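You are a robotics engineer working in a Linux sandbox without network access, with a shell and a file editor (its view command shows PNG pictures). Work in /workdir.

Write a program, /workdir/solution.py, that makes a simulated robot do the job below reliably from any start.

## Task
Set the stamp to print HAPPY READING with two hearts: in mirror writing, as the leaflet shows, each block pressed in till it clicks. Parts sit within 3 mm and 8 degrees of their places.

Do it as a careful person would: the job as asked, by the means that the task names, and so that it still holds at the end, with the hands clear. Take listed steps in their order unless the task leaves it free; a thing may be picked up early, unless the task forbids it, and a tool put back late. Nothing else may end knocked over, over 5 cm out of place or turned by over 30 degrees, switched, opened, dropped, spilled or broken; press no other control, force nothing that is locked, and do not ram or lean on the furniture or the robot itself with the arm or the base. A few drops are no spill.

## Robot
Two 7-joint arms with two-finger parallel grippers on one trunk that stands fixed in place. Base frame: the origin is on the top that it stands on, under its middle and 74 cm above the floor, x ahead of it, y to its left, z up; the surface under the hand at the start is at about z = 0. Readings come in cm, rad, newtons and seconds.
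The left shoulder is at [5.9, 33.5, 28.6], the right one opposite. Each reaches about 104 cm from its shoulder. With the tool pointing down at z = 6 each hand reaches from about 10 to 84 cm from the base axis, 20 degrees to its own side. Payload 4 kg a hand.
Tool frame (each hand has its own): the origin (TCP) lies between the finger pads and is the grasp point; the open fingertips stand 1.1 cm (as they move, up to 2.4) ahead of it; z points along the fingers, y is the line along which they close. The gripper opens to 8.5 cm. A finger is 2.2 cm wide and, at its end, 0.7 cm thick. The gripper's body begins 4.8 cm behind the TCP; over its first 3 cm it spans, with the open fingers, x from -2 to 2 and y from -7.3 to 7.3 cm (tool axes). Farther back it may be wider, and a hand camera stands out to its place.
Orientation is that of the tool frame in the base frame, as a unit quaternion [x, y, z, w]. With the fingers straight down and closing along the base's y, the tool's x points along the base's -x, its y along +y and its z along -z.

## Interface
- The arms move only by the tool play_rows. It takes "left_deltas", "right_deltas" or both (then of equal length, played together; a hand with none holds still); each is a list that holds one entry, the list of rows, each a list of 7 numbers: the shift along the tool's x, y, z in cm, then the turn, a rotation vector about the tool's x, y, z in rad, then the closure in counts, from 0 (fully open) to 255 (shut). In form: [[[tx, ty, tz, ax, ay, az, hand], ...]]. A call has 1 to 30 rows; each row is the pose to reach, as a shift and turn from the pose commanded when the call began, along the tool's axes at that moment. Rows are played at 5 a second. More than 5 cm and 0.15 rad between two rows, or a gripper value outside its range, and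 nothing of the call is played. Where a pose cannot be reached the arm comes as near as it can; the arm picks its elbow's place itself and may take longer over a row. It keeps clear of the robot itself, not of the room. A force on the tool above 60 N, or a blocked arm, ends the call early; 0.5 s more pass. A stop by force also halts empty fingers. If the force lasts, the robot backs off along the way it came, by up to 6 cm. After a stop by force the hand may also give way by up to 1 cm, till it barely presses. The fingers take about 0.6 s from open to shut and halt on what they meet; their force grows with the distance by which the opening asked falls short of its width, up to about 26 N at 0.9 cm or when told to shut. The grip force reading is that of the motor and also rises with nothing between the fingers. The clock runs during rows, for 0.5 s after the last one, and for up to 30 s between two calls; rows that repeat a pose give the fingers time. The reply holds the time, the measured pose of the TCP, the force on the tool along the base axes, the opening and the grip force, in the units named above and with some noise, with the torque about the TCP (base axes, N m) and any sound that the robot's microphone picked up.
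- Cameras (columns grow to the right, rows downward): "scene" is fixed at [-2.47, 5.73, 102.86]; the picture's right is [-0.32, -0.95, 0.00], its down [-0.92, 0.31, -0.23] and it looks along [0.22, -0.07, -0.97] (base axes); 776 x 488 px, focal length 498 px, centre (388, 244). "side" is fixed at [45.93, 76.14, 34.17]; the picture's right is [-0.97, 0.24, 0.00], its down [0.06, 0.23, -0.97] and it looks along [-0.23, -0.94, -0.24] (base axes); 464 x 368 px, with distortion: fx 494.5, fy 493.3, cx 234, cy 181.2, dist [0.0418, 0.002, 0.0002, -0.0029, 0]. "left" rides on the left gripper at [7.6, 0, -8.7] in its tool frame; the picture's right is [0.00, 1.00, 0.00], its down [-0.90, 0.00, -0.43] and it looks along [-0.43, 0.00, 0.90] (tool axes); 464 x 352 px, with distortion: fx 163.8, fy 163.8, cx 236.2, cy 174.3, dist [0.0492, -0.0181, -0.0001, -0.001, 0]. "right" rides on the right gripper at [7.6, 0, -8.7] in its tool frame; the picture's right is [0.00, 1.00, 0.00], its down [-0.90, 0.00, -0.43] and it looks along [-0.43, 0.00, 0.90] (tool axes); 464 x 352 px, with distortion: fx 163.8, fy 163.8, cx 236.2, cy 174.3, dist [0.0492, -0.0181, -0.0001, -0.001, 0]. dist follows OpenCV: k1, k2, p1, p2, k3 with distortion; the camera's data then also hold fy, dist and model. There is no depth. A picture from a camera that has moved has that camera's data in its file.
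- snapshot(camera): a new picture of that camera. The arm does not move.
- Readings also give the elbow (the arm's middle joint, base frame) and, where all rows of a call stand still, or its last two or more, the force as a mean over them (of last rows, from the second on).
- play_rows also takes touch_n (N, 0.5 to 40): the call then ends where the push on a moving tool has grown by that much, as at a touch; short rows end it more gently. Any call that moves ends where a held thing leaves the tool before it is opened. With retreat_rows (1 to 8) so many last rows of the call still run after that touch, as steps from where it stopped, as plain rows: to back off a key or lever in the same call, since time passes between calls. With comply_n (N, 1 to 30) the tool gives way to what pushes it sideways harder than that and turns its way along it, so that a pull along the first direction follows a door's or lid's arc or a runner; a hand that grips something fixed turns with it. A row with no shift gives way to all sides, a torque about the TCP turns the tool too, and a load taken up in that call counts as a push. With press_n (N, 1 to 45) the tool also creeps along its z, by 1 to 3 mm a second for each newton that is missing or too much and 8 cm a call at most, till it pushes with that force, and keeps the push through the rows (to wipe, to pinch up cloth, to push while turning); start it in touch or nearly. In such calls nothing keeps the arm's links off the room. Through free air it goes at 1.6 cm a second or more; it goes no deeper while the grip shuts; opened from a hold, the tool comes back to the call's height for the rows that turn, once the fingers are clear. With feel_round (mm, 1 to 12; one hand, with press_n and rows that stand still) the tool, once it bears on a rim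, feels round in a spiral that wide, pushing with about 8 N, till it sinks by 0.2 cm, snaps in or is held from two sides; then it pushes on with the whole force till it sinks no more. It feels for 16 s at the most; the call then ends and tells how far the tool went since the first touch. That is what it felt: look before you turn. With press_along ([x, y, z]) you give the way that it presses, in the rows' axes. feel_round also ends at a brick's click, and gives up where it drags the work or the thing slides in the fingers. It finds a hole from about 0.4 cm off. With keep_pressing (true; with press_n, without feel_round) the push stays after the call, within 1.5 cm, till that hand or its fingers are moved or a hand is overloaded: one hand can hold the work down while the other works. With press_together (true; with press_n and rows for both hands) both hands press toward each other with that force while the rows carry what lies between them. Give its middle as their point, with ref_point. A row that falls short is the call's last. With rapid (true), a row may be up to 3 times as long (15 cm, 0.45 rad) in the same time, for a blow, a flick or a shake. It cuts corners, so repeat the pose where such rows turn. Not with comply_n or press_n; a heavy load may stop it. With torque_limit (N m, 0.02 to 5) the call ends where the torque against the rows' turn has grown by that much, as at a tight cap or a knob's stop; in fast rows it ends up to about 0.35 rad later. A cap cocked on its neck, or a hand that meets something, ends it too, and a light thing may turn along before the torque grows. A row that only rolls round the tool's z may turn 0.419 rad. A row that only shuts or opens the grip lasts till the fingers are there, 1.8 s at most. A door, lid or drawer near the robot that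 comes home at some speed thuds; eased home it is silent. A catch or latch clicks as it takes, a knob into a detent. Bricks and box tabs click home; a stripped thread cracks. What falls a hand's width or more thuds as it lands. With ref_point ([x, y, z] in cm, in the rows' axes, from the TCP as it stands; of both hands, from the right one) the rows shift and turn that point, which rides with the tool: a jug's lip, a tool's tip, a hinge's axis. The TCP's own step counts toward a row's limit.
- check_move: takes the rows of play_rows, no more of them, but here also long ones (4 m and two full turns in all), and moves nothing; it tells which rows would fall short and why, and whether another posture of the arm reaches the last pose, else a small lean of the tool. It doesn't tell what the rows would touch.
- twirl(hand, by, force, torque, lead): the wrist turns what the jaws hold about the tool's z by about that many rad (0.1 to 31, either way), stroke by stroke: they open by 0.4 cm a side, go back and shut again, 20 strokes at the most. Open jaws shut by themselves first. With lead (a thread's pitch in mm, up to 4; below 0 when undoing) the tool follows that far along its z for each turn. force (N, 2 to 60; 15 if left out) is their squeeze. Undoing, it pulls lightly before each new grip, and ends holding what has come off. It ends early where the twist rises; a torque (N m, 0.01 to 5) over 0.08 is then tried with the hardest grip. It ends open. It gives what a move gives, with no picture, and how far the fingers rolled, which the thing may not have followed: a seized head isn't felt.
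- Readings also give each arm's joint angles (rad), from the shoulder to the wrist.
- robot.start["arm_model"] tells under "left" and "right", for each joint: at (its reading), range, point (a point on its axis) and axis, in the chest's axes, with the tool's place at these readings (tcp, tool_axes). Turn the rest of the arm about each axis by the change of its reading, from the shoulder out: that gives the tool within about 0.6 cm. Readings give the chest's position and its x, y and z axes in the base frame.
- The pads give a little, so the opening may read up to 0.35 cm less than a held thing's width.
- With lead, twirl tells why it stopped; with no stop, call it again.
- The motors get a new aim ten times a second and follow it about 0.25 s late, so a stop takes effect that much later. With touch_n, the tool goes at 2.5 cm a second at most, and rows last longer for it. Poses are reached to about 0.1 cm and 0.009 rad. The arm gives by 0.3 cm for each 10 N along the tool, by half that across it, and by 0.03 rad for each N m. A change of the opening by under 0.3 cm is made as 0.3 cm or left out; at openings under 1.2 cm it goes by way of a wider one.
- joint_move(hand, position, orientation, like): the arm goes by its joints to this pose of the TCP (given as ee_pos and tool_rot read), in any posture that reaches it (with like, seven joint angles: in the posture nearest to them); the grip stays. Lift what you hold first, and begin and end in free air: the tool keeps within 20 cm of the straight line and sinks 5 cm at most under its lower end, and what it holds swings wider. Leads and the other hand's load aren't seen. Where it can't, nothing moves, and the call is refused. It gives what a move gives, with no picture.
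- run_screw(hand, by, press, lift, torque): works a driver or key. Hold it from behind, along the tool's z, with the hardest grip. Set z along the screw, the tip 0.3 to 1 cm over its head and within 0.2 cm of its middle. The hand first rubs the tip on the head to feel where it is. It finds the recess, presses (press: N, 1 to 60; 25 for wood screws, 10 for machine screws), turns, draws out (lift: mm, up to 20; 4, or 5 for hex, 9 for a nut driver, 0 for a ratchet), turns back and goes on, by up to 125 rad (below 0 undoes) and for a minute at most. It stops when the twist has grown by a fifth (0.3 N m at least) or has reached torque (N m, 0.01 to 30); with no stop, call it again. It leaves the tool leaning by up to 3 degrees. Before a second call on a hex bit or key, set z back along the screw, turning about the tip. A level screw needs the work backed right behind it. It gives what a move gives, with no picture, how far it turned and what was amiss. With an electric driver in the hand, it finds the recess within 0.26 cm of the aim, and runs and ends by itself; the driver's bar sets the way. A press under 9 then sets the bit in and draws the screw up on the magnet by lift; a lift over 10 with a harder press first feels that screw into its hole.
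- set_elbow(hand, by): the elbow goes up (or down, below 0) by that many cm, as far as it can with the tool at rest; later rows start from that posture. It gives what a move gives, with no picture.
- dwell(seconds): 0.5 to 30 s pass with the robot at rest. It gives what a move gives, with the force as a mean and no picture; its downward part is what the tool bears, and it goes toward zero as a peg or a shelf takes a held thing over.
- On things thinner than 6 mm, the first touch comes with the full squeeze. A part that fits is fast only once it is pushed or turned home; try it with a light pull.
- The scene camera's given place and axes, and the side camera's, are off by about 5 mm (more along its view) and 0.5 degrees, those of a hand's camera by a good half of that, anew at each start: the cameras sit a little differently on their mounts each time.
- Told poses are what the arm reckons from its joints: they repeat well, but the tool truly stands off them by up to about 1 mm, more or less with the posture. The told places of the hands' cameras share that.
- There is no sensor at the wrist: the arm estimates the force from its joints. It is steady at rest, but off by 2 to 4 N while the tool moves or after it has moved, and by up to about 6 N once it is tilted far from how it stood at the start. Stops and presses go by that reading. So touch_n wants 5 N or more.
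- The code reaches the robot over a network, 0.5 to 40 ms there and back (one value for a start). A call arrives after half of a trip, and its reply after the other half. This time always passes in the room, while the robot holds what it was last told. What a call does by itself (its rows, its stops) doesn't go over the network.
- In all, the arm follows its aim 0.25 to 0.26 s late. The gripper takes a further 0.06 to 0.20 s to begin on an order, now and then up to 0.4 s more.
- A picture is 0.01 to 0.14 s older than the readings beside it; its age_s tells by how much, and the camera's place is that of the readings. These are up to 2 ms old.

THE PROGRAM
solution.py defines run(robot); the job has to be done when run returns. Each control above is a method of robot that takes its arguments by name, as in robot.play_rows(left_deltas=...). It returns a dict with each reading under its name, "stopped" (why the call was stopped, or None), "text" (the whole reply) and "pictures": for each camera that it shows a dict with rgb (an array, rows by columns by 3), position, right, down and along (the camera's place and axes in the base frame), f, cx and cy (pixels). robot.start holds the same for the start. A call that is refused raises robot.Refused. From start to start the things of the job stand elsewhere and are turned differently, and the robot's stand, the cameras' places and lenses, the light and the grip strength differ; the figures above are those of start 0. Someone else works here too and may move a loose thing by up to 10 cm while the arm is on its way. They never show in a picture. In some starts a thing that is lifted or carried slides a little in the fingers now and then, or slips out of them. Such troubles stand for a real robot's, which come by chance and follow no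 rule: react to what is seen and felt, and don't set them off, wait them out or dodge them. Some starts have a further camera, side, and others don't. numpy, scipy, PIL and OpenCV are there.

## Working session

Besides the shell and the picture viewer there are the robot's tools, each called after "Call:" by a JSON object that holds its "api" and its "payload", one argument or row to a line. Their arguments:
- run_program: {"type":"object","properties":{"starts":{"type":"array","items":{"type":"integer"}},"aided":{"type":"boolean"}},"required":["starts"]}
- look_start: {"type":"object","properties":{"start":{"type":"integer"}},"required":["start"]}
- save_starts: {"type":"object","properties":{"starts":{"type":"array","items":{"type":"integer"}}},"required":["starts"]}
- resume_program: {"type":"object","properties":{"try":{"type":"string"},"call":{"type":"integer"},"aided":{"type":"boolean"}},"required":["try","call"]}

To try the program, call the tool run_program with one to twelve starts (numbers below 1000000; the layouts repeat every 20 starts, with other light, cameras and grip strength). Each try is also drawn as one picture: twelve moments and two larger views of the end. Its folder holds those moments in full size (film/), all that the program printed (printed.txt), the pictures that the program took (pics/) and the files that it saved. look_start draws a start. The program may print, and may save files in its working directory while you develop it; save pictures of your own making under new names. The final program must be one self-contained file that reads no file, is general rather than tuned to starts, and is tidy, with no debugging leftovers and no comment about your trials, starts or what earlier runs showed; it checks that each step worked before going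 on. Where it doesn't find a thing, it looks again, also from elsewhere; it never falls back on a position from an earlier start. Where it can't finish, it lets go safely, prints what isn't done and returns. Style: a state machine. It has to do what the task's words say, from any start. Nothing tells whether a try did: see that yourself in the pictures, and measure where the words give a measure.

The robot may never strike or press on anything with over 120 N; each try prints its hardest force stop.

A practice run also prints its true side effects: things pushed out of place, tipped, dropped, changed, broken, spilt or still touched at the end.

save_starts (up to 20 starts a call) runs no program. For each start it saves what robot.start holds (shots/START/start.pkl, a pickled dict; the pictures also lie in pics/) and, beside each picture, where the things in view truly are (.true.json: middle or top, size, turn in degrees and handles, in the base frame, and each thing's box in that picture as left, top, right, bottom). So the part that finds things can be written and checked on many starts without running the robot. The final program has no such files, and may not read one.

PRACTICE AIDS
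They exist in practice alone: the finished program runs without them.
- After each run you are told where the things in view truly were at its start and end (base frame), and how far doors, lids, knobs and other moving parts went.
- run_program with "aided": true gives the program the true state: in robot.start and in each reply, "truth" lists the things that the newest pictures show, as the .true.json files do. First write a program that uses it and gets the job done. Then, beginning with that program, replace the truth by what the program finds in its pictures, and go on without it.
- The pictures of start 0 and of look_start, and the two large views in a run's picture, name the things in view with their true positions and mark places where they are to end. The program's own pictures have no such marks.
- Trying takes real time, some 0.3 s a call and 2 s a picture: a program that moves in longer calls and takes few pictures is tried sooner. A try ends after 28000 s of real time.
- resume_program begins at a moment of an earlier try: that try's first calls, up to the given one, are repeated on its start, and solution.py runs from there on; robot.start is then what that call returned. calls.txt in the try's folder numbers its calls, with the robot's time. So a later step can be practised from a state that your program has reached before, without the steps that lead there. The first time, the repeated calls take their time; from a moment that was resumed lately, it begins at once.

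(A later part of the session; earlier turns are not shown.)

```bash
cd /workdir && wc -l src/* && cat src/10_head* src/15_dbg* src/20_geometry* src/30_arm*
```

```text
   31 src/10_head.py
   16 src/15_dbg.py
  136 src/20_geometry.py
  114 src/30_arm.py
   91 src/40_view.py
  142 src/42_faces.py
  105 src/43_mount.py
   88 src/44_wood.py
  186 src/50_cell.py
  266 src/60_hand.py
  133 src/70_plan.py
  482 src/80_job.py
 1790 total
"""Set the greeting stamp to print HAPPY READING with two hearts.

The hands' cameras find and read the blocks. In the leaflet's order each block is
picked, stood upright first where need be, set in its socket and pressed till it clicks.
Lengths are in cm; a pose is a 4 x 4 matrix in the base frame.
"""
import functools
import itertools
from collections import Counter, namedtuple

import cv2
import numpy as np
from scipy.optimize import least_squares
from scipy.spatial.transform import Rotation

# The kit. A block's frame lies in its middle: z out of its face, y to the top of its glyph.
# The mount's frame lies in the middle of its top, with the axes of a block that is set in it.
TEXT = "*HAPPY*READING"                  # in the leaflet's order; * is a heart
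BLOCK = np.array([2.1, 2.3, 2.5])
PEG = np.array([1.3, 1.6, 0.8])
BODY_MIDDLE = np.array([0.0, 0.0, PEG[2] / 2])
MOUNT = np.array([18.4, 10.4, 2.6])
SOCKET = np.array([1.37, 1.67])
SOCKETS = np.array([[(3 - k) * 2.25, y, 0.0] for y in (2.5, -2.5) for k in range(7)])
SEAT_HEIGHT = BLOCK[2] / 2 - PEG[2]
MAT = np.array([76.0, 33.0, 0.8])
MOUNT_TOP = MAT[2] + MOUNT[2]

X, Y, Z = np.eye(3)
TOOL_DOWN = np.diag([-1.0, 1.0, -1.0])
FULLY_OPEN = 8.5
import pickle, time  #DBG
np.set_printoptions(precision=2, suppress=True, linewidth=170)  #DBG
LOG, SHOTS, CELL = [], [], []  #DBG
def log(*a):  #DBG
    open('log.txt', 'a').write('%6.1f ' % (CELL[0].readings['clock'] if CELL else 0) + ' '.join(str(x) for x in a) + '\n')  #DBG
def record(hand, reply):  #DBG
    c = hand.cell; p = dict(reply['pictures'][hand.name]); rgb = p.pop('rgb'); n = len(SHOTS)  #DBG
    cv2.imwrite('s%03d.png' % n, rgb[:, :, ::-1]); SHOTS.append(1); log('  shot', n)  #DBG
    pickle.dump(dict(cam=hand.name, p=p, pose=hand.pose, width=hand.width, camera=hand.camera, load=hand.load, mat=c.mat, mount=c.mount, seated=set(c.seated), loose=[tuple(b) for b in c.loose], joints={h.name: h.joints for h in (hand, hand.other)}, truth=reply.get('truth')), open('s%03d.pkl' % n, 'wb'))  #DBG
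def dump(job, why):  #DBG
    plain = lambda o, skip: {k: v for k, v in vars(o).items() if k not in skip}  #DBG
    cell = plain(job.cell, ('blue',)); cell['readings'] = {k: v for k, v in cell['readings'].items() if k != 'pictures'}; cell['loose'] = [tuple(b) for b in cell['loose']]  #DBG
    plan = job.plan and (job.plan.hand.name, [g is job.plan.grip for g in GRIPS].index(True), job.plan.posture, job.plan.in_seat, job.plan.rest)  #DBG
    SHOTS_D.append(1); log('  dump', len(SHOTS_D))  #DBG
    pickle.dump(dict(why=why, cell=cell, hands={h.name: plain(h, ('robot', 'cell', 'arm', 'other')) for h in job.hands}, hand=job.hand.name, slot=job.slot, block=job.block and tuple(job.block), plan=plan, start={k: v for k, v in job.robot.start.items() if k != 'pictures'}), open('d%02d.pkl' % len(SHOTS_D), 'wb'))  #DBG
SHOTS_D = []  #DBG


# ---------------------------------------------------------------- geometry

Box = namedtuple("Box", "pose half rounding", defaults=[0.0])


def spin(axis, angle):
    """Rotation matrices about a unit axis."""
    cross = np.cross(np.eye(3), axis)
    angle = np.asarray(angle, float)[..., None, None]
    return np.eye(3) + np.sin(angle) * cross + (1 - np.cos(angle)) * (cross @ cross)


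def frame(position=(0, 0, 0), rotation=np.eye(3)):
    position = np.asarray(position, float)
    pose = np.zeros(np.broadcast_shapes(position.shape[:-1], rotation.shape[:-2]) + (4, 4))
    pose[..., :3, :3], pose[..., :3, 3], pose[..., 3, 3] = rotation, position, 1
    return pose


def level(x, y, z, yaw):
    return frame((x, y, z), spin(Z, yaw))


def inverse(pose):
    return np.linalg.inv(pose)


def place(pose, points):
    """Points of a frame, or of many frames, in the parent's axes."""
    return points @ np.swapaxes(pose[..., :3, :3], -1, -2) + pose[..., None, :3, 3]


def shifted(pose, shift):
    return frame(shift) @ pose


def nudged(pose, step):
    """The pose after a shift and a turn about its own origin, both in the parent's axes."""
    step = np.asarray(step, float)
    turn = Rotation.from_rotvec(step[..., 3:]).as_matrix()
    return frame(pose[..., :3, 3] + step[..., :3], turn @ pose[..., :3, :3])


def difference(start, end):
    """The shift and turn from one pose to another, in the axes of the first."""
    step = inverse(start) @ end
    return np.concatenate([step[..., :3, 3], Rotation.from_matrix(step[..., :3, :3]).as_rotvec()], -1)


def length(vectors):
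    return np.linalg.norm(vectors, axis=-1)


def apart(first, second):
    return length(first[..., :3, 3] - second[..., :3, 3])


def yaw_of(pose):
    return np.arctan2(pose[..., 1, 0], pose[..., 0, 0])


def wrapped(angle, period=2 * np.pi):
    return (angle + period / 2) % period - period / 2


def straight(start, end, step=4.5, turn=0.14):
    """Poses on the straight way between two, without the first."""
    shift, rotation = np.split(difference(start, end), 2)
    count = int(max(1, np.ceil(length(shift) / step), np.ceil(length(rotation) / turn)))
    share = np.arange(1, count + 1)[:, None] / count
    return start @ frame(share * shift, Rotation.from_rotvec(share * rotation).as_matrix())


def span_box(low, high, pose=np.eye(4), rounding=0.0):
    low, high = np.minimum(low, high), np.maximum(low, high)
    return Box(pose @ frame((low + high) / 2), (high - low) / 2, rounding)


def rod(start, end, radius):
    start, end = np.asarray(start, float), np.asarray(end, float)
    turn = Rotation.align_vectors([end - start], [Z])[0].as_matrix()
    return Box(frame((start + end) / 2, turn), Z * length(end - start) / 2, radius)


def moved_boxes(pose, boxes, rounding=0.0):
    return [Box(pose @ box.pose, box.half, box.rounding + rounding) for box in boxes]


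def box_skin(box, spacing):
    """Points all over the surface of a box."""
    axes = [np.linspace(-half, half, int(np.ceil(2 * half / spacing)) + 1) for half in box.half]
    points = np.array(list(itertools.product(*axes)))
    return place(box.pose, points[np.isclose(np.abs(points), box.half).any(1)])


def gap(points, boxes, most=5.0):
    """The distance of each point from the nearest box, below zero inside of one."""
    flat = points.reshape(-1, 3)
    result = np.full(len(flat), most)
    for box in boxes:
        reach = np.abs(box.pose[:3, :3]) @ box.half + box.rounding + most
        near = np.flatnonzero(np.abs(flat[:, 2] - box.pose[2, 3]) < reach[2])
        for axis in (1, 0):
            near = near[np.abs(flat[near, axis] - box.pose[axis, 3]) < reach[axis]]
        out = np.abs((flat[near] - box.pose[:3, 3]) @ box.pose[:3, :3]) - box.half
        distance = length(np.maximum(out, 0)) + np.minimum(out.max(1), 0) - box.rounding
        result[near] = np.minimum(result[near], distance)
    return result.reshape(points.shape[:-1])


def hidden(eye, points, boxes):
    """Whether a box stands between the eye and each point."""
    result = np.zeros(points.shape[:-1], bool)
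    for box in boxes:
        origin = (eye - box.pose[:3, 3]) @ box.pose[:3, :3]
        rays = (points - eye) @ box.pose[:3, :3] + 1e-9
        half = box.half + box.rounding
        first, second = (-half - origin) / rays, (half - origin) / rays
        enter, leave = np.minimum(first, second).max(-1), np.maximum(first, second).min(-1)
        result |= (enter < leave) & (enter < 1) & (leave > 0)
    return result


BODY = span_box(-BLOCK / 2 + Z * PEG[2], BLOCK / 2)
BLOCK_BOXES = [BODY, Box(frame(Z * (PEG[2] - BLOCK[2]) / 2), PEG / 2)]
BLOCK_CORNERS = np.vstack([box_skin(box, 9) for box in BLOCK_BOXES])
BLOCK_SKIN = np.vstack([box_skin(box, 1.2) for box in BLOCK_BOXES])
MOUNT_BOX = Box(frame(-Z * MOUNT[2] / 2), MOUNT / 2)
SEATS = frame(SOCKETS + SEAT_HEIGHT * Z)
TABLE = span_box((-200, -200, -50), (200, 200, 0))


def seated_boxes(mount, slots, rounding=0.0):
    return [Box(mount @ SEATS[slot] @ BODY.pose, BODY.half, rounding) for slot in slots]


# ---------------------------------------------------------------- the robot's shape and reach

TRUNK = [rod((0, 0, -5), (0, 0, 5), 5.2), span_box((-11, -2.8, 8.2), (7.4, 2.8, 10.9)),
         rod((0.3, 0, 11), (-20, 0, 80), 2.0)]
HOUSINGS = [span_box((5.5, -2, -12.3), (9.8, 2, -7.8)), span_box((-6.2, -2, -12.5), (-3, 2, -7.5)),
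            span_box((-3.8, -4.2, -15), (3.8, 4.2, -7.2)), span_box((0, -4.6, -18.5), (8, 4.6, -15))]
PALM = span_box((-2, -4.2, -15), (2, 4.2, -5.5))
CAMERA_SPOT = np.array([7.6, 0, -8.7])
TWISTS = (0.0, 0.5, -0.5, 1.0, -1.0)     # of the upper arm; at 0 the elbow stands highest


def fingertip(opening):
    """How far the fingertips stand ahead of the TCP; the fingers swing on links of 5.75 cm."""
    return np.sqrt(5.75 ** 2 - (opening / 2 - 0.55) ** 2) - 3.32


def finger_boxes(opening):
    tip, inner = fingertip(opening), opening / 2
    links = [(1.1, 0.72, -1.0, 0.0), (1.1, 1.15, -2.2, -1.0), (1.35, 1.7, -3.6, -2.2),
             (1.35, 3.0, -5.4, -3.6), (2.0, 1.4, -9.5, -4.6), (1.4, min(4.0, 7.3 - inner), -11.0, -5.4)]
    return [span_box((-width, side * inner, tip + back), (width, side * (inner + thickness), tip + front))
            for width, thickness, back, front in links for side in (1, -1)]


@functools.lru_cache
def gripper_skin(opening):
    boxes = finger_boxes(opening) + HOUSINGS
    return np.vstack([box_skin(box, 0.56 if k < 4 else 1.4 if k < 8 else 2.3) for k, box in enumerate(boxes)])


class Arm:
    """The kinematics of one arm, for many postures at once."""

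    def __init__(self, model, chest):
        self.at, self.limits = np.array(model["at"]), np.array(model["range"])
        self.points = np.array(model["point"]) + chest
        self.axes = np.array(model["axis"]) / length(model["axis"])[:, None]
        self.tool = frame(np.array(model["tcp"]) + chest, np.array(model["tool_axes"]).T)
        self.shoulder = np.append(self.points[0, :2], self.points[1, 2])
        self.upper, self.fore = length(self.points[[3, 5]] - self.points[[1, 3]])
        self.wrist = length(self.points[5] - self.tool[:3, 3])
        self.pedestal = [rod(self.shoulder * [1, 1, 0], self.shoulder - 13 * Z, 4.8),
                         rod(self.shoulder - 6 * Z, self.shoulder, 6.5)]

    def forward(self, joints):
        """The tool's poses, and a point on each joint's axis and its direction."""
        rotation, shift, points, axes = np.eye(3)[None].repeat(len(joints), 0), 0, [], []
        for k in range(7):
            points.append(rotation @ self.points[k] + shift)
            axes.append(rotation @ self.axes[k])
            rotation = rotation @ spin(self.axes[k], joints[:, k] - self.at[k])
            shift = points[-1] - rotation @ self.points[k]
        return frame(shift, rotation) @ self.tool, np.stack(points, 1), np.stack(axes, 1)

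    def solve(self, poses, twist):
        """The joints that reach each pose with this twist of the upper arm, and how far they miss it."""
        target, pointing = poses[:, :3, 3], poses[:, :3, 2]
        wrist = target - self.wrist * pointing - self.shoulder
        out = length(wrist[:, :2])
        span = np.clip(length(wrist), 20, self.upper + self.fore - 0.5)
        joints = np.zeros((len(poses), 7))
        joints[:, 0] = np.arctan2(wrist[:, 1], wrist[:, 0]) * np.sign(self.axes[0, 2])
        joints[:, 3] = np.arccos((span ** 2 - self.upper ** 2 - self.fore ** 2) / (2 * self.upper * self.fore))
        joints[:, 1] = np.arctan2(out, wrist[:, 2]) - np.arcsin(self.fore * np.sin(joints[:, 3]) / span)
        lean = np.arctan2((pointing[:, :2] * wrist[:, :2]).sum(1) / out, -pointing[:, 2])
        joints[:, 5] = np.pi - lean - joints[:, 1] - joints[:, 3]
        free = [0, 1, 3, 4, 5]
        for turn in range(15):
            joints[:, 2] = twist * min(1, turn / 4)
            tool, points, axes = self.forward(joints)
            error = np.hstack([target - tool[:, :3, 3], 30 * (pointing - tool[:, :3, 2])])
            rates = np.concatenate([np.cross(axes, tool[:, None, :3, 3] - points),
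                                    30 * np.cross(axes, tool[:, None, :3, 2])], 2)[:, free]
            step = np.linalg.solve(rates @ rates.swapaxes(1, 2) + 2 * np.eye(5), rates @ error[..., None])[..., 0]
            joints[:, free] += step / np.maximum(1, 2 * np.abs(step).max(1, keepdims=True))
        tool, _, axes = self.forward(joints)
        joints[:, 6] = np.arctan2((np.cross(tool[:, :3, 0], poses[:, :3, 0]) * axes[:, 6]).sum(1),
                                  (tool[:, :3, 0] * poses[:, :3, 0]).sum(1))
        return joints, length(error)

    def follow(self, joints, poses):
        """The postures that rows through these poses lead to: the joints move as little as they can."""
        postures = []
        for pose in poses:
            for _ in range(3):
                tool, points, axes = (part[0] for part in self.forward(joints[None]))
                error = (difference(tool, pose).reshape(2, 3) @ tool[:3, :3].T * [[1], [30]]).ravel()
                rates = np.hstack([np.cross(axes, tool[:3, 3] - points), 30 * axes])
                joints = joints + rates @ np.linalg.solve(rates.T @ rates + 0.5 * np.eye(6), error)
            postures.append(joints)
        return np.array(postures)

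    def slack(self, joints):
        """How far the nearest joint is from its end."""
        return np.minimum(joints - self.limits[:, 0], self.limits[:, 1] - joints).min(-1)

    def link_gap(self, joints, boxes):
        """How far the links stay from the boxes, and the wrist from the arm's own pedestal."""
        tool, points, _ = self.forward(joints)
        flange = tool[:, :3, 3] - 14 * tool[:, :3, 2]
        share = np.linspace(0, 1, 7)[:, None]
        links = [start[:, None] + share * (end - start)[:, None] for start, end in
                 ((points[:, 2], points[:, 3]), (points[:, 3], points[:, 5]), (points[:, 5], flange))]
        return np.min([gap(links[0], boxes, 14).min(1) - 6.0, gap(links[1], boxes, 14).min(1) - 5.5,
                       gap(links[2], boxes + self.pedestal, 14).min(1) - 4.8], 0)

    def boxes(self, joints):
        """The room that the arm takes in one posture."""
        tool, points, _ = (part[0] for part in self.forward(joints[None]))
        return self.pedestal + [rod(points[1], points[3], 6.0), rod(points[3], points[5], 5.5),
                                rod(points[5], tool[:3, 3] - 12 * tool[:3, 2], 5.0),
                                span_box((-6, -7, -18), (10, 7, 2), tool)]
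```

```bash
cd /workdir && cat src/50_cell* src/60_hand*
```

```text
# ---------------------------------------------------------------- what is known of the work place

FACE_ABOVE_FOOT = BLOCK[2] / 2 + GLYPH_HEIGHT
SOCKET_FLOOR = MOUNT_TOP - PEG[2] + 0.1      # where the peg rests before it is pressed in
SUPPORTS = (0.0, MAT[2], SOCKET_FLOOR, MOUNT_TOP)
CUBE = box_skin(Box(np.eye(4), np.array([1.3, 1.3, 1.1])), 9)


def within(pose, size, points, margin=0.0):
    """Whether the points lie over a level rectangle."""
    return (np.abs((points - pose[:3, 3]) @ pose[:3, :2]) < size[:2] / 2 + margin).all(-1)


def face_of(block):
    return place(block.pose, GLYPH)[0]


def standing_on(view, block, support):
    """The block, moved along the line of sight to its face till it stands on this support."""
    face = face_of(block)
    return block._replace(pose=shifted(block.pose, view.at_height(face, support + FACE_ABOVE_FOOT) - face))


def in_line(view, point, other, reach):
    """Whether the line of sight through one point passes the other."""
    return length(view.at_height(point, other[2]) - other) < reach


def block_boxes(block, rounding=0.0):
    """The room that a loose block takes; one that was only glimpsed gets a match of 0 and more room."""
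    if block.match == 0:
        return [Box(block.pose, np.array([0.9, 0.9, 0.4]), 1.0 + rounding)]
    return moved_boxes(block.pose, BLOCK_BOXES, rounding)


class Cell:
    """The latest readings, and where the mat, the mount and the blocks were last seen."""

    def __init__(self, readings):
        self.readings = dict(readings)
        self.clicks = 0
        self.blue = np.zeros((2,) + PLAN.shape[:2], np.float32)
        self.mat = self.mount = None
        self.mount_is_lost = False
        self.loose = []          # the blocks that lie about; unread ones have no label
        self.seated = set()      # the sockets that hold their block
        self.unseen = np.zeros((0, 3))
        self.last_seen = {}      # by label
        self.failed_tools = []   # poses at which a grip went wrong

    def note(self, reply):
        self.readings.update(reply)
        self.clicks += sum(line.count("snap") + line.count("click")
                           for line in reply["text"].splitlines() if "heard" in line)
        for line in reply["text"].splitlines():  #DBG
            if "heard" in line or "stopped" in line: log('  >>', line)  #DBG
        return reply

    def seat(self, slot):
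        return self.mount @ SEATS[slot]

    def surroundings(self):
        """The leaflet that leans behind the mat, and the wall."""
        lean = self.mat @ frame((0, MAT[1] / 2 + 0.5, -MAT[2]), spin(X, np.radians(-32)))
        return [span_box((-45, 0, 0), (45, 30, 33), lean), span_box((58, -150, 0), (90, 150, 200), self.mat)]

    def seated_boxes(self, rounding=0.0):
        return seated_boxes(self.mount, self.seated, rounding)

    def stamp(self, rounding=0.0):
        """The mount and the blocks that are set in it."""
        return [] if self.mount is None else moved_boxes(self.mount, [MOUNT_BOX], rounding) + self.seated_boxes(rounding)

    def loose_boxes(self, without=None, rounding=0.0):
        return [box for block in self.loose if block is not without for box in block_boxes(block, rounding)]

    def things(self, without=None):
        mat = span_box(MAT * [-0.5, -0.5, -1], MAT * [0.5, 0.5, 0], self.mat)
        return [TABLE, mat] + self.stamp() + self.loose_boxes(without)

    def support(self, point):
        if within(self.mount, MOUNT, point):
            return MOUNT_TOP
        return MAT[2] * within(self.mat, MAT, point, 0.2)

    def nearest(self, point, reach):
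        """The loose block at this point, if there is one."""
        near = [block for block in self.loose if length((block.pose[:3, 3] - point)[:2]) < reach]
        return min(near, key=lambda block: length(block.pose[:3, 3] - point), default=None)

    def replace(self, old, new=None):
        self.loose = [block for block in self.loose if block is not old] + ([] if new is None else [new])

    def find_mat(self, views, weight=1.0):
        """Add what the pictures show of the blue mat to the earlier ones."""
        for view in views:
            plan = plan_view(view, ramp(view.log[..., 2] - view.log[..., 0], 0.1, 0.3), MAT[2], self.stamp())
            self.blue += weight * np.array([plan, np.abs(plan)])
        match, pose = find_rectangle(self.blue[0] / (self.blue[1] + 1e-3), MAT, MAT[2], np.radians(steps(2, 0.5) - 90))
        if match > 0.4:
            self.mat = pose
        return match > 0.4

    def spot_mount(self, views, boxes=()):
        """Roughly where the brown mount lies, turned the way it was last or else as the mat, if it shows."""
        plans = [plan_view(view, ramp(view.log[..., 0] - view.log[..., 1], 0.03, 0.22), MOUNT_TOP, boxes) for view in views]
        plan = np.sum(plans, 0) / np.maximum(1, np.abs(plans).sum(0)) * within(self.mat, MAT, PLAN, 4)
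        former = yaw_of(self.mat if self.mount is None else self.mount)
        match, pose = find_rectangle(np.float32(plan), MOUNT, MOUNT_TOP, former + np.radians(np.arange(-90, 90, 5)))
        return pose if match > 0.2 else None

    def mount_guesses(self, view, boxes):
        """Where the mount may be: at its former place, near it, or wherever the picture shows its colour."""
        yield self.mount
        for rough in (lambda: self.mount, lambda: self.spot_mount([view], boxes)):
            if (guess := rough()) is not None:
                yield search_mount(view, guess, [*boxes, *seated_boxes(guess, self.seated, 0.5)])

    def track_mount(self, view, boxes=(), doubt=1.0):
        """Fit the mount to the picture, wherever it is in it. Gives its marks, or None if it is not there."""
        for guess in self.mount_guesses(view, boxes):
            moved = self.mount_is_lost or guess is not self.mount
            mount, marks = fit_mount(view, guess, self.seated, [*boxes, *self.loose_boxes()], max(doubt, 3 * moved))
            if bears_out(view, marks, mount, moved):
                self.mount, self.mount_is_lost = mount, False
                return marks
        log('  MOUNT LOST')  #DBG
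        self.mount_is_lost = True
        return None

    def shows_mount(self, view, boxes):
        points = place(self.mount, MOUNT_EDGES.points)
        return (view.shows(points, [*boxes, *self.seated_boxes(0.3)]) & (length(points - view.eye) < 30)).sum() > 80

    def read_seat(self, view, slot):
        """How well the picture shows the right glyph, the right way round, in this socket."""
        reading = match_face([view], self.seat(slot), TEXT[slot], [0.1, 0.1, 0, 0, 0, 0.05])
        log('  seat', slot, '%.2f' % reading.match, difference(self.seat(slot), reading.pose)[[0, 1, 5]])  #DBG
        return reading.match * (apart(reading.pose, self.seat(slot)) < 0.2)

    def forget_search(self):
        """Count the whole top within reach as not yet searched."""
        points = place(self.mat, grid(steps(48, 3), np.arange(-39, 15, 3.0), [1]).reshape(-1, 3))
        self.unseen = points[points[:, 0] > -5]

    def sight_blocks(self, view, boxes):
        """The loose blocks in a picture: those with their face up, and patches of wood that are none of them."""
        low, high = ground_below(view, 2.9), ground_below(view, MOUNT_TOP + 2)
        open_top = ((low - self.mat[:3, 3]) @ self.mat[:3, 1] < MAT[1] / 2 - 1.5) & (low[..., 0] > -8)
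        over_mount = within(self.mount, MOUNT, high, 0.5)
        faces = []
        for block in find_faces(view, low, open_top & view.shows(low, [*boxes, *self.stamp()])):
            on_mat = standing_on(view, block, MAT[2])
            faces.append(on_mat if within(self.mat, MAT, face_of(on_mat), 0.2) else standing_on(view, block, 0.0))
        raised = find_faces(view, high, over_mount & view.shows(view.at_height(high, 4.9), [*boxes, *self.seated_boxes()]))
        faces += [standing_on(view, block, MOUNT_TOP - 0.3) for block in raised]
        blocks, boxes = [], list(boxes)
        for block in sorted(faces, key=lambda block: -block.match):
            if not any(in_line(view, face_of(block), face_of(other), 1.5) for other in blocks):
                blocks.append(block)
                boxes += block_boxes(block, 0.3)
        clear = open_top & view.shows(view.at_height(low, 0), boxes + self.stamp(0.3))
        for point in find_wood(view, low, clear):
            point = view.at_height(point, 1.3 + MAT[2] * within(self.mat, MAT, view.at_height(point, 1.7)))
            blocks.append(Reading(0, None, frame(point)))
        return blocks

    def observe(self, view, boxes=()):
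        """Bring the loose blocks up to date with a picture. Gives those that it shows."""
        def plain(points):
            sight = view.eye - points
            clear = view.shows(points[..., None, :] + CUBE, [*boxes, *self.stamp(-0.3)]).all(-1)
            return clear & (length(sight) < 30) & (sight[..., 2] > 0.72 * length(sight))

        def same(old, new):
            return in_line(view, new.pose[:3, 3], old.pose[:3, 3], 1.5 if new.label else 2.0)

        seen = self.sight_blocks(view, boxes)
        kept = [old for old in self.loose
                if not (plain(old.pose[:3, 3]) or any(same(old, new) and new.label and not old.match for new in seen))]
        self.loose = kept + [new for new in seen if not any(same(old, new) for old in kept)]
        self.unseen = self.unseen[~plain(self.unseen)]
        self.last_seen.update({block.label: block.pose[:3, 3] for block in self.loose})
        return seen


# ---------------------------------------------------------------- moving

CLEAR_HEIGHT = 6.0      # above the mount, its blocks and whatever lies about


class Mishap(Exception):
    """A step did not go as planned."""


class NoWay(Mishap):
    """The hand has not moved, because no free way was found."""


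class Hand:
    """One arm with its gripper and camera: plans its ways and moves along them."""

    def __init__(self, name, robot, cell):
        self.name, self.robot, self.cell = name, robot, cell
        self.arm = Arm(robot.start["arm_model"][name], np.array(robot.start["chest position"]))
        self.other = None
        self.aim = self.pose             # the pose last commanded
        self.opening = FULLY_OPEN        # the opening last commanded
        self.load = None                 # the pose of the held block in the tool's frame
        self.parking_spot = self.arm.shoulder + [27, 6 * np.sign(self.arm.shoulder[1]), 19]
        self.parking = self.arm.solve(frame(self.parking_spot, TOOL_DOWN)[None], np.zeros(1))[0][0]
        self.camera = inverse(self.pose) @ told_pose(robot.start["pictures"][name])      # in the tool's frame

    def reading(self, name):
        return np.array(self.cell.readings[f"{self.name}_{name}"], float)

    @property
    def pose(self):
        return frame(self.reading("ee_pos"), Rotation.from_quat(self.reading("tool_rot")).as_matrix())

    @property
    def joints(self):
        return self.reading("joint angles")

    @property
    def push(self):
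        return self.reading("ft_force")[2]

    @property
    def width(self):
        return float(self.reading("width"))

    @property
    def parked(self):
        return length(self.pose[:3, 3] - self.parking_spot) < 3

    def load_boxes(self):
        return [] if self.load is None else moved_boxes(self.pose @ self.load, BLOCK_BOXES, 0.3)

    def view(self, picture):
        fingers = moved_boxes(self.pose, finger_boxes(self.width) + [PALM], 0.05)
        return View(picture, self.pose @ self.camera, fingers + TRUNK + self.arm.pedestal + self.other.arm.boxes(self.other.joints))

    def snapshot(self):
        reply = self.robot.snapshot(camera=self.name)
        record(self, reply)  #DBG
        return self.view(self.cell.note(reply)["pictures"][self.name])

    def structure(self):
        """What the whole arm has to stay well clear of; the other arm parks before this one works."""
        other = self.other
        return TRUNK + self.cell.surroundings() + other.arm.boxes(other.joints if other.parked else other.parking)

    def skin(self, opening=None):
        if self.load is None:
            return gripper_skin(round(self.opening if opening is None else opening, 1))
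        return np.vstack([gripper_skin(round(self.width, 1)), place(self.load, BLOCK_SKIN)])

    def room(self, poses, skin, things):
        """The clearance of the gripper at each pose: from the things, and less a margin from the structure."""
        points = place(poses, skin)
        return np.minimum(gap(points, things, 1.5), gap(points, self.structure() + self.arm.pedestal, 2.5) - 0.5).min(-1)

    def postures(self, sequences):
        """For each sequence of nearby poses, the best posture at its first and a cost, infinite if there is none."""
        count, steps = sequences.shape[:2]
        twist = np.repeat(TWISTS, count * steps)
        joints, miss = self.arm.solve(np.tile(sequences.reshape(-1, 4, 4), (len(TWISTS), 1, 1)), twist)
        slack, room = self.arm.slack(joints), self.arm.link_gap(joints, self.structure() + [TABLE])
        cost = (np.abs(twist) + 6 * np.maximum(0, 0.25 - slack) + 0.4 * np.maximum(0, 4 - room)
                + 4 * np.maximum(0, 0.55 - joints[:, 3]) + 5 * np.maximum(0, 0.3 - np.abs(joints[:, 5])))
        cost[(miss > 0.3) | (slack < 0.04) | (room < 1) | (joints[:, 3] < 0.3)] = np.inf
        joints = joints.reshape(len(TWISTS), count, steps, 7)
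        cost = cost.reshape(len(TWISTS), count, steps).max(2)
        cost[np.ptp(joints, axis=2).max(-1) > 0.9] = np.inf
        best = cost.argmin(0), np.arange(count)
        return joints[best][:, 0], cost[best]

    def rows(self, poses):
        closure = float(np.clip(255 * (1 - self.opening / FULLY_OPEN), 0, 255))
        return {f"{self.name}_deltas": [[[*map(float, row), closure] for row in difference(self.aim, poses)]]}

    def play(self, poses, pressing=False, **options):
        """Go through the poses. Unless it is pressing, the hand has to arrive."""
        for first in range(0, len(poses), 30):
            batch = poses[first:first + 30]
            reply = self.cell.note(self.robot.play_rows(**self.rows(batch), **options))
            self.aim = batch[-1]
            shift, turn = np.split(difference(self.aim, self.pose), 2)
            if reply["stopped"] or not pressing and (length(shift) > 0.45 or length(turn) > 0.05):
                self.aim = self.pose
                raise Mishap(f"the {self.name} hand did not arrive: {reply['stopped'] or 'it fell short'}")

    def move(self, *poses, step=4.5, pressing=False):
        way = [straight(start, end, step) for start, end in zip((self.aim,) + poses, poses)]
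        self.play(np.concatenate(way), pressing)

    def resume(self):
        """In free air, take up the measured pose where the commanded one has been lost track of."""
        if apart(self.aim, self.pose) > 0.15:
            self.aim = self.pose

    def touch(self, goal, force):
        """Go straight toward the goal till the push grows by this much. Gives how far short it stopped."""
        reply = self.cell.note(self.robot.play_rows(**self.rows(straight(self.aim, goal, 0.5)), touch_n=force))
        self.aim = self.pose if reply["stopped"] else goal
        return apart(self.pose, goal)

    def steer(self, goal):
        """A small step to the goal that makes up for what the hand is off its aim."""
        self.play((goal @ inverse(self.pose) @ self.aim)[None])

    def press(self, limit):
        """Push down step by step till it clicks or the push has grown to the limit, then ease off."""
        rest, clicks = self.push, self.cell.clicks
        try:
            for _ in range(16):
                if self.cell.clicks > clicks or self.push - rest > limit:
                    break
                self.move(shifted(self.aim, -0.3 * Z), step=0.16, pressing=True)
                log('  press z %.2f push %.1f' % (self.pose[2, 3], self.push - rest), self.cell.clicks - clicks)  #DBG
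        finally:
            self.move(shifted(self.aim, (self.pose[2, 3] - self.aim[2, 3]) * Z), step=0.6, pressing=True)

    def feel_round(self):
        """Bear lightly on a rim and feel round for the hole."""
        self.cell.note(self.robot.play_rows(**self.rows(self.aim[None].repeat(5, 0)), press_n=10, feel_round=3))
        log('  feel', [l for l in self.cell.readings['text'].splitlines() if not l.startswith(('left_', 'right_', 'chest'))])  #DBG
        self.aim = self.pose

    def set_opening(self, opening):
        self.opening = opening
        self.play(self.aim[None].repeat(2, 0), pressing=True)

    def let_go(self):
        self.load = None
        self.set_opening(min(FULLY_OPEN, max(self.width, BLOCK[0]) + 0.8))

    def withdraw(self):
        """Back away from the things: empty fingers along their length, a held block straight up."""
        self.resume()
        depth = CLEAR_HEIGHT - place(self.pose, self.skin())[:, 2].min()
        if depth > 0.2:
            away = Z if self.load is not None else -self.pose[:3, 2]
            self.move(shifted(self.aim, min(depth, 4.5) * away), step=2.0, pressing=True)

    def can_reach(self, *poses):
        return "every row is in reach" in self.robot.check_move(**self.rows(np.array(poses)))["text"]

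    def sweep(self, start, end):
        """Postures on the joints' straight way, about a row apart."""
        fine = start + np.linspace(0, 1, 60)[:, None] * (end - start)
        poses = self.arm.forward(fine)[0]
        steps = difference(poses[:-1], poses[1:])
        rows = np.cumsum(np.r_[0, np.maximum(length(steps[:, :3]) / 4.2, length(steps[:, 3:]) / 0.135) + 1e-6])
        share = np.interp(np.linspace(0, rows[-1], int(rows[-1]) + 2), rows, np.linspace(0, 1, 60))
        return start + share[:, None] * (end - start)

    def posture_is_fine(self, joints, slack):
        room = self.arm.link_gap(joints, self.structure() + [TABLE])
        return self.arm.slack(joints).min() > slack and room.min() > 0.5

    def ways(self, goal, posture, skin):
        """Ways to try: the poses above either end, and the postures to pass between them."""
        ends = np.array([self.aim, goal])
        lowest = place(ends, skin)[..., 2].min(1)
        for detour, height in itertools.product((False, True), CLEAR_HEIGHT + np.array([0, 3, 7, 12, 19])):
            tops = shifted(ends, Z * np.maximum(0, height - lowest)[:, None])
            climbed = [self.arm.follow(joints, straight(end, top, 2.0))
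                       for joints, end, top in zip((self.joints, posture), ends, tops)]
            stations = [climbed[0][-1], climbed[1][-1]]
            if detour:
                front = np.sign(self.arm.axes[0, 2]) * np.sign(-self.arm.shoulder[1]) * 0.5
                stations.insert(1, np.array([front, 0.15, 0, 1.9, 0, 1.1, (stations[0][6] + stations[1][6]) / 2]))
            if self.posture_is_fine(np.vstack(climbed), 0.0):
                yield tops, stations

    def travel(self, goal, posture, opening=None, then=()):
        """Go to the goal through free air, in a posture that also suits the poses to follow."""
        self.resume()
        skin, things = self.skin(opening), self.cell.things()
        needed = min(0.7, self.room(np.array([self.aim, goal]), skin, things).min() - 0.05)
        slack = min(0.08, self.arm.slack(self.joints) - 0.01)

        def free(poses):
            return self.room(poses, skin, things).min() > needed

        for tops, stations in self.ways(goal, posture, skin):
            joints = np.vstack([stations[:1]] + [self.sweep(*pair)[1:] for pair in zip(stations, stations[1:])])
            swung = self.arm.forward(joints)[0]
            lowest = place(swung, skin)[..., 2].min(1)
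            even = np.linspace(lowest[0], lowest[-1], len(lowest)) if len(stations) == 2 else np.maximum(lowest, CLEAR_HEIGHT)
            corners = np.concatenate([[self.aim, tops[0]], shifted(swung, Z * (even - lowest)[:, None])[1:-1], [tops[1], goal]])
            way = np.concatenate([straight(start, end, 4.8, 0.148) for start, end in zip(corners, corners[1:])
                                  if np.abs(difference(start, end)).max() > 1e-6] + [[goal]])
            foreseen = self.arm.follow(self.joints, np.concatenate([way, np.reshape(then, (-1, 4, 4))]))
            by_rows = (self.posture_is_fine(foreseen, slack) and np.abs(foreseen[len(way) - 1] - posture)[1:6].max() < 0.9
                       and np.abs(np.diff(foreseen, axis=0)).max(initial=0) < 0.5 and free(way))
            if by_rows or (lowest.min() > CLEAR_HEIGHT - 0.7 and self.posture_is_fine(joints, 0.0) and free(swung)):
                break
        else:
            raise NoWay(f"the {self.name} hand has no free way")
        self.opening = self.opening if opening is None else opening
        if by_rows:
            self.play(np.concatenate([way, [goal]]))
            return
        self.move(tops[0])
        for joints in stations[1:]:
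            self.swing(joints)
        self.move(goal, goal)

    def swing(self, joints):
        """Go to a posture by the joints."""
        pose = self.arm.forward(joints[None])[0][0]
        try:
            reply = self.cell.note(self.robot.joint_move(
                hand=self.name, position=pose[:3, 3].tolist(), like=joints.tolist(),
                orientation=Rotation.from_matrix(pose[:3, :3]).as_quat().tolist()))
        except self.robot.Refused as refusal:
            raise Mishap(f"the {self.name} arm cannot swing there: {refusal}") from None
        self.aim = self.pose if reply["stopped"] else pose
        if reply["stopped"]:
            raise Mishap(f"the {self.name} arm was stopped: {reply['stopped']}")

    def effort(self, postures):
        """Roughly the seconds that it takes to get to each posture."""
        return (np.abs(postures - self.joints) * [2.5, 2.5, 1, 2, 1.5, 1.5, 1.4]).max(-1)

    def park(self):
        """Wait high above the arm's own side, out of the other's way."""
        if not self.parked:
            poses = frame(self.parking_spot, spin(Z, np.radians(np.arange(0, 360, 20))) @ TOOL_DOWN)
            postures, cost = self.postures(poses[:, None])
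            best = np.argmin(cost + self.effort(postures) + 0.5 * np.abs(postures[:, 6]))
            self.travel(poses[best], postures[best])

    def viewpoints(self, point, height, earlier=()):
        """Poses from which the camera sees the point from about this height, the best first, with costs."""
        options = list(itertools.product(np.radians(np.arange(0, 360, 30)), np.radians([0, 25, -25, 45]), (7.0, 3.0)))
        yaw, tilt, ahead = np.array(options).T
        rotations = spin(Z, yaw) @ TOOL_DOWN @ spin(Y, tilt)
        poses = frame(point, rotations) @ frame(-np.c_[ahead, 0 * ahead, 0 * ahead + height + CAMERA_SPOT[2]])
        postures, cost = self.postures(poses[:, None])
        cost += 2.5 * np.abs(tilt) + 0.1 * (7 - ahead) + 0.3 * self.effort(postures)
        cost[self.room(poses, self.skin(FULLY_OPEN), self.cell.things()) < 1.0] = np.inf
        eyes = place(poses, CAMERA_SPOT[None])[:, 0]
        cost[hidden(point, eyes, moved_boxes(np.eye(4), TRUNK + self.arm.pedestal + self.other.arm.pedestal, -0.3))] = np.inf
        for eye in earlier:
            cost += 4 * np.exp(-(length(eyes - eye) / (0.45 * height)) ** 2)
        return [(cost[k], poses[k], postures[k]) for k in np.argsort(cost) if np.isfinite(cost[k])]
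```

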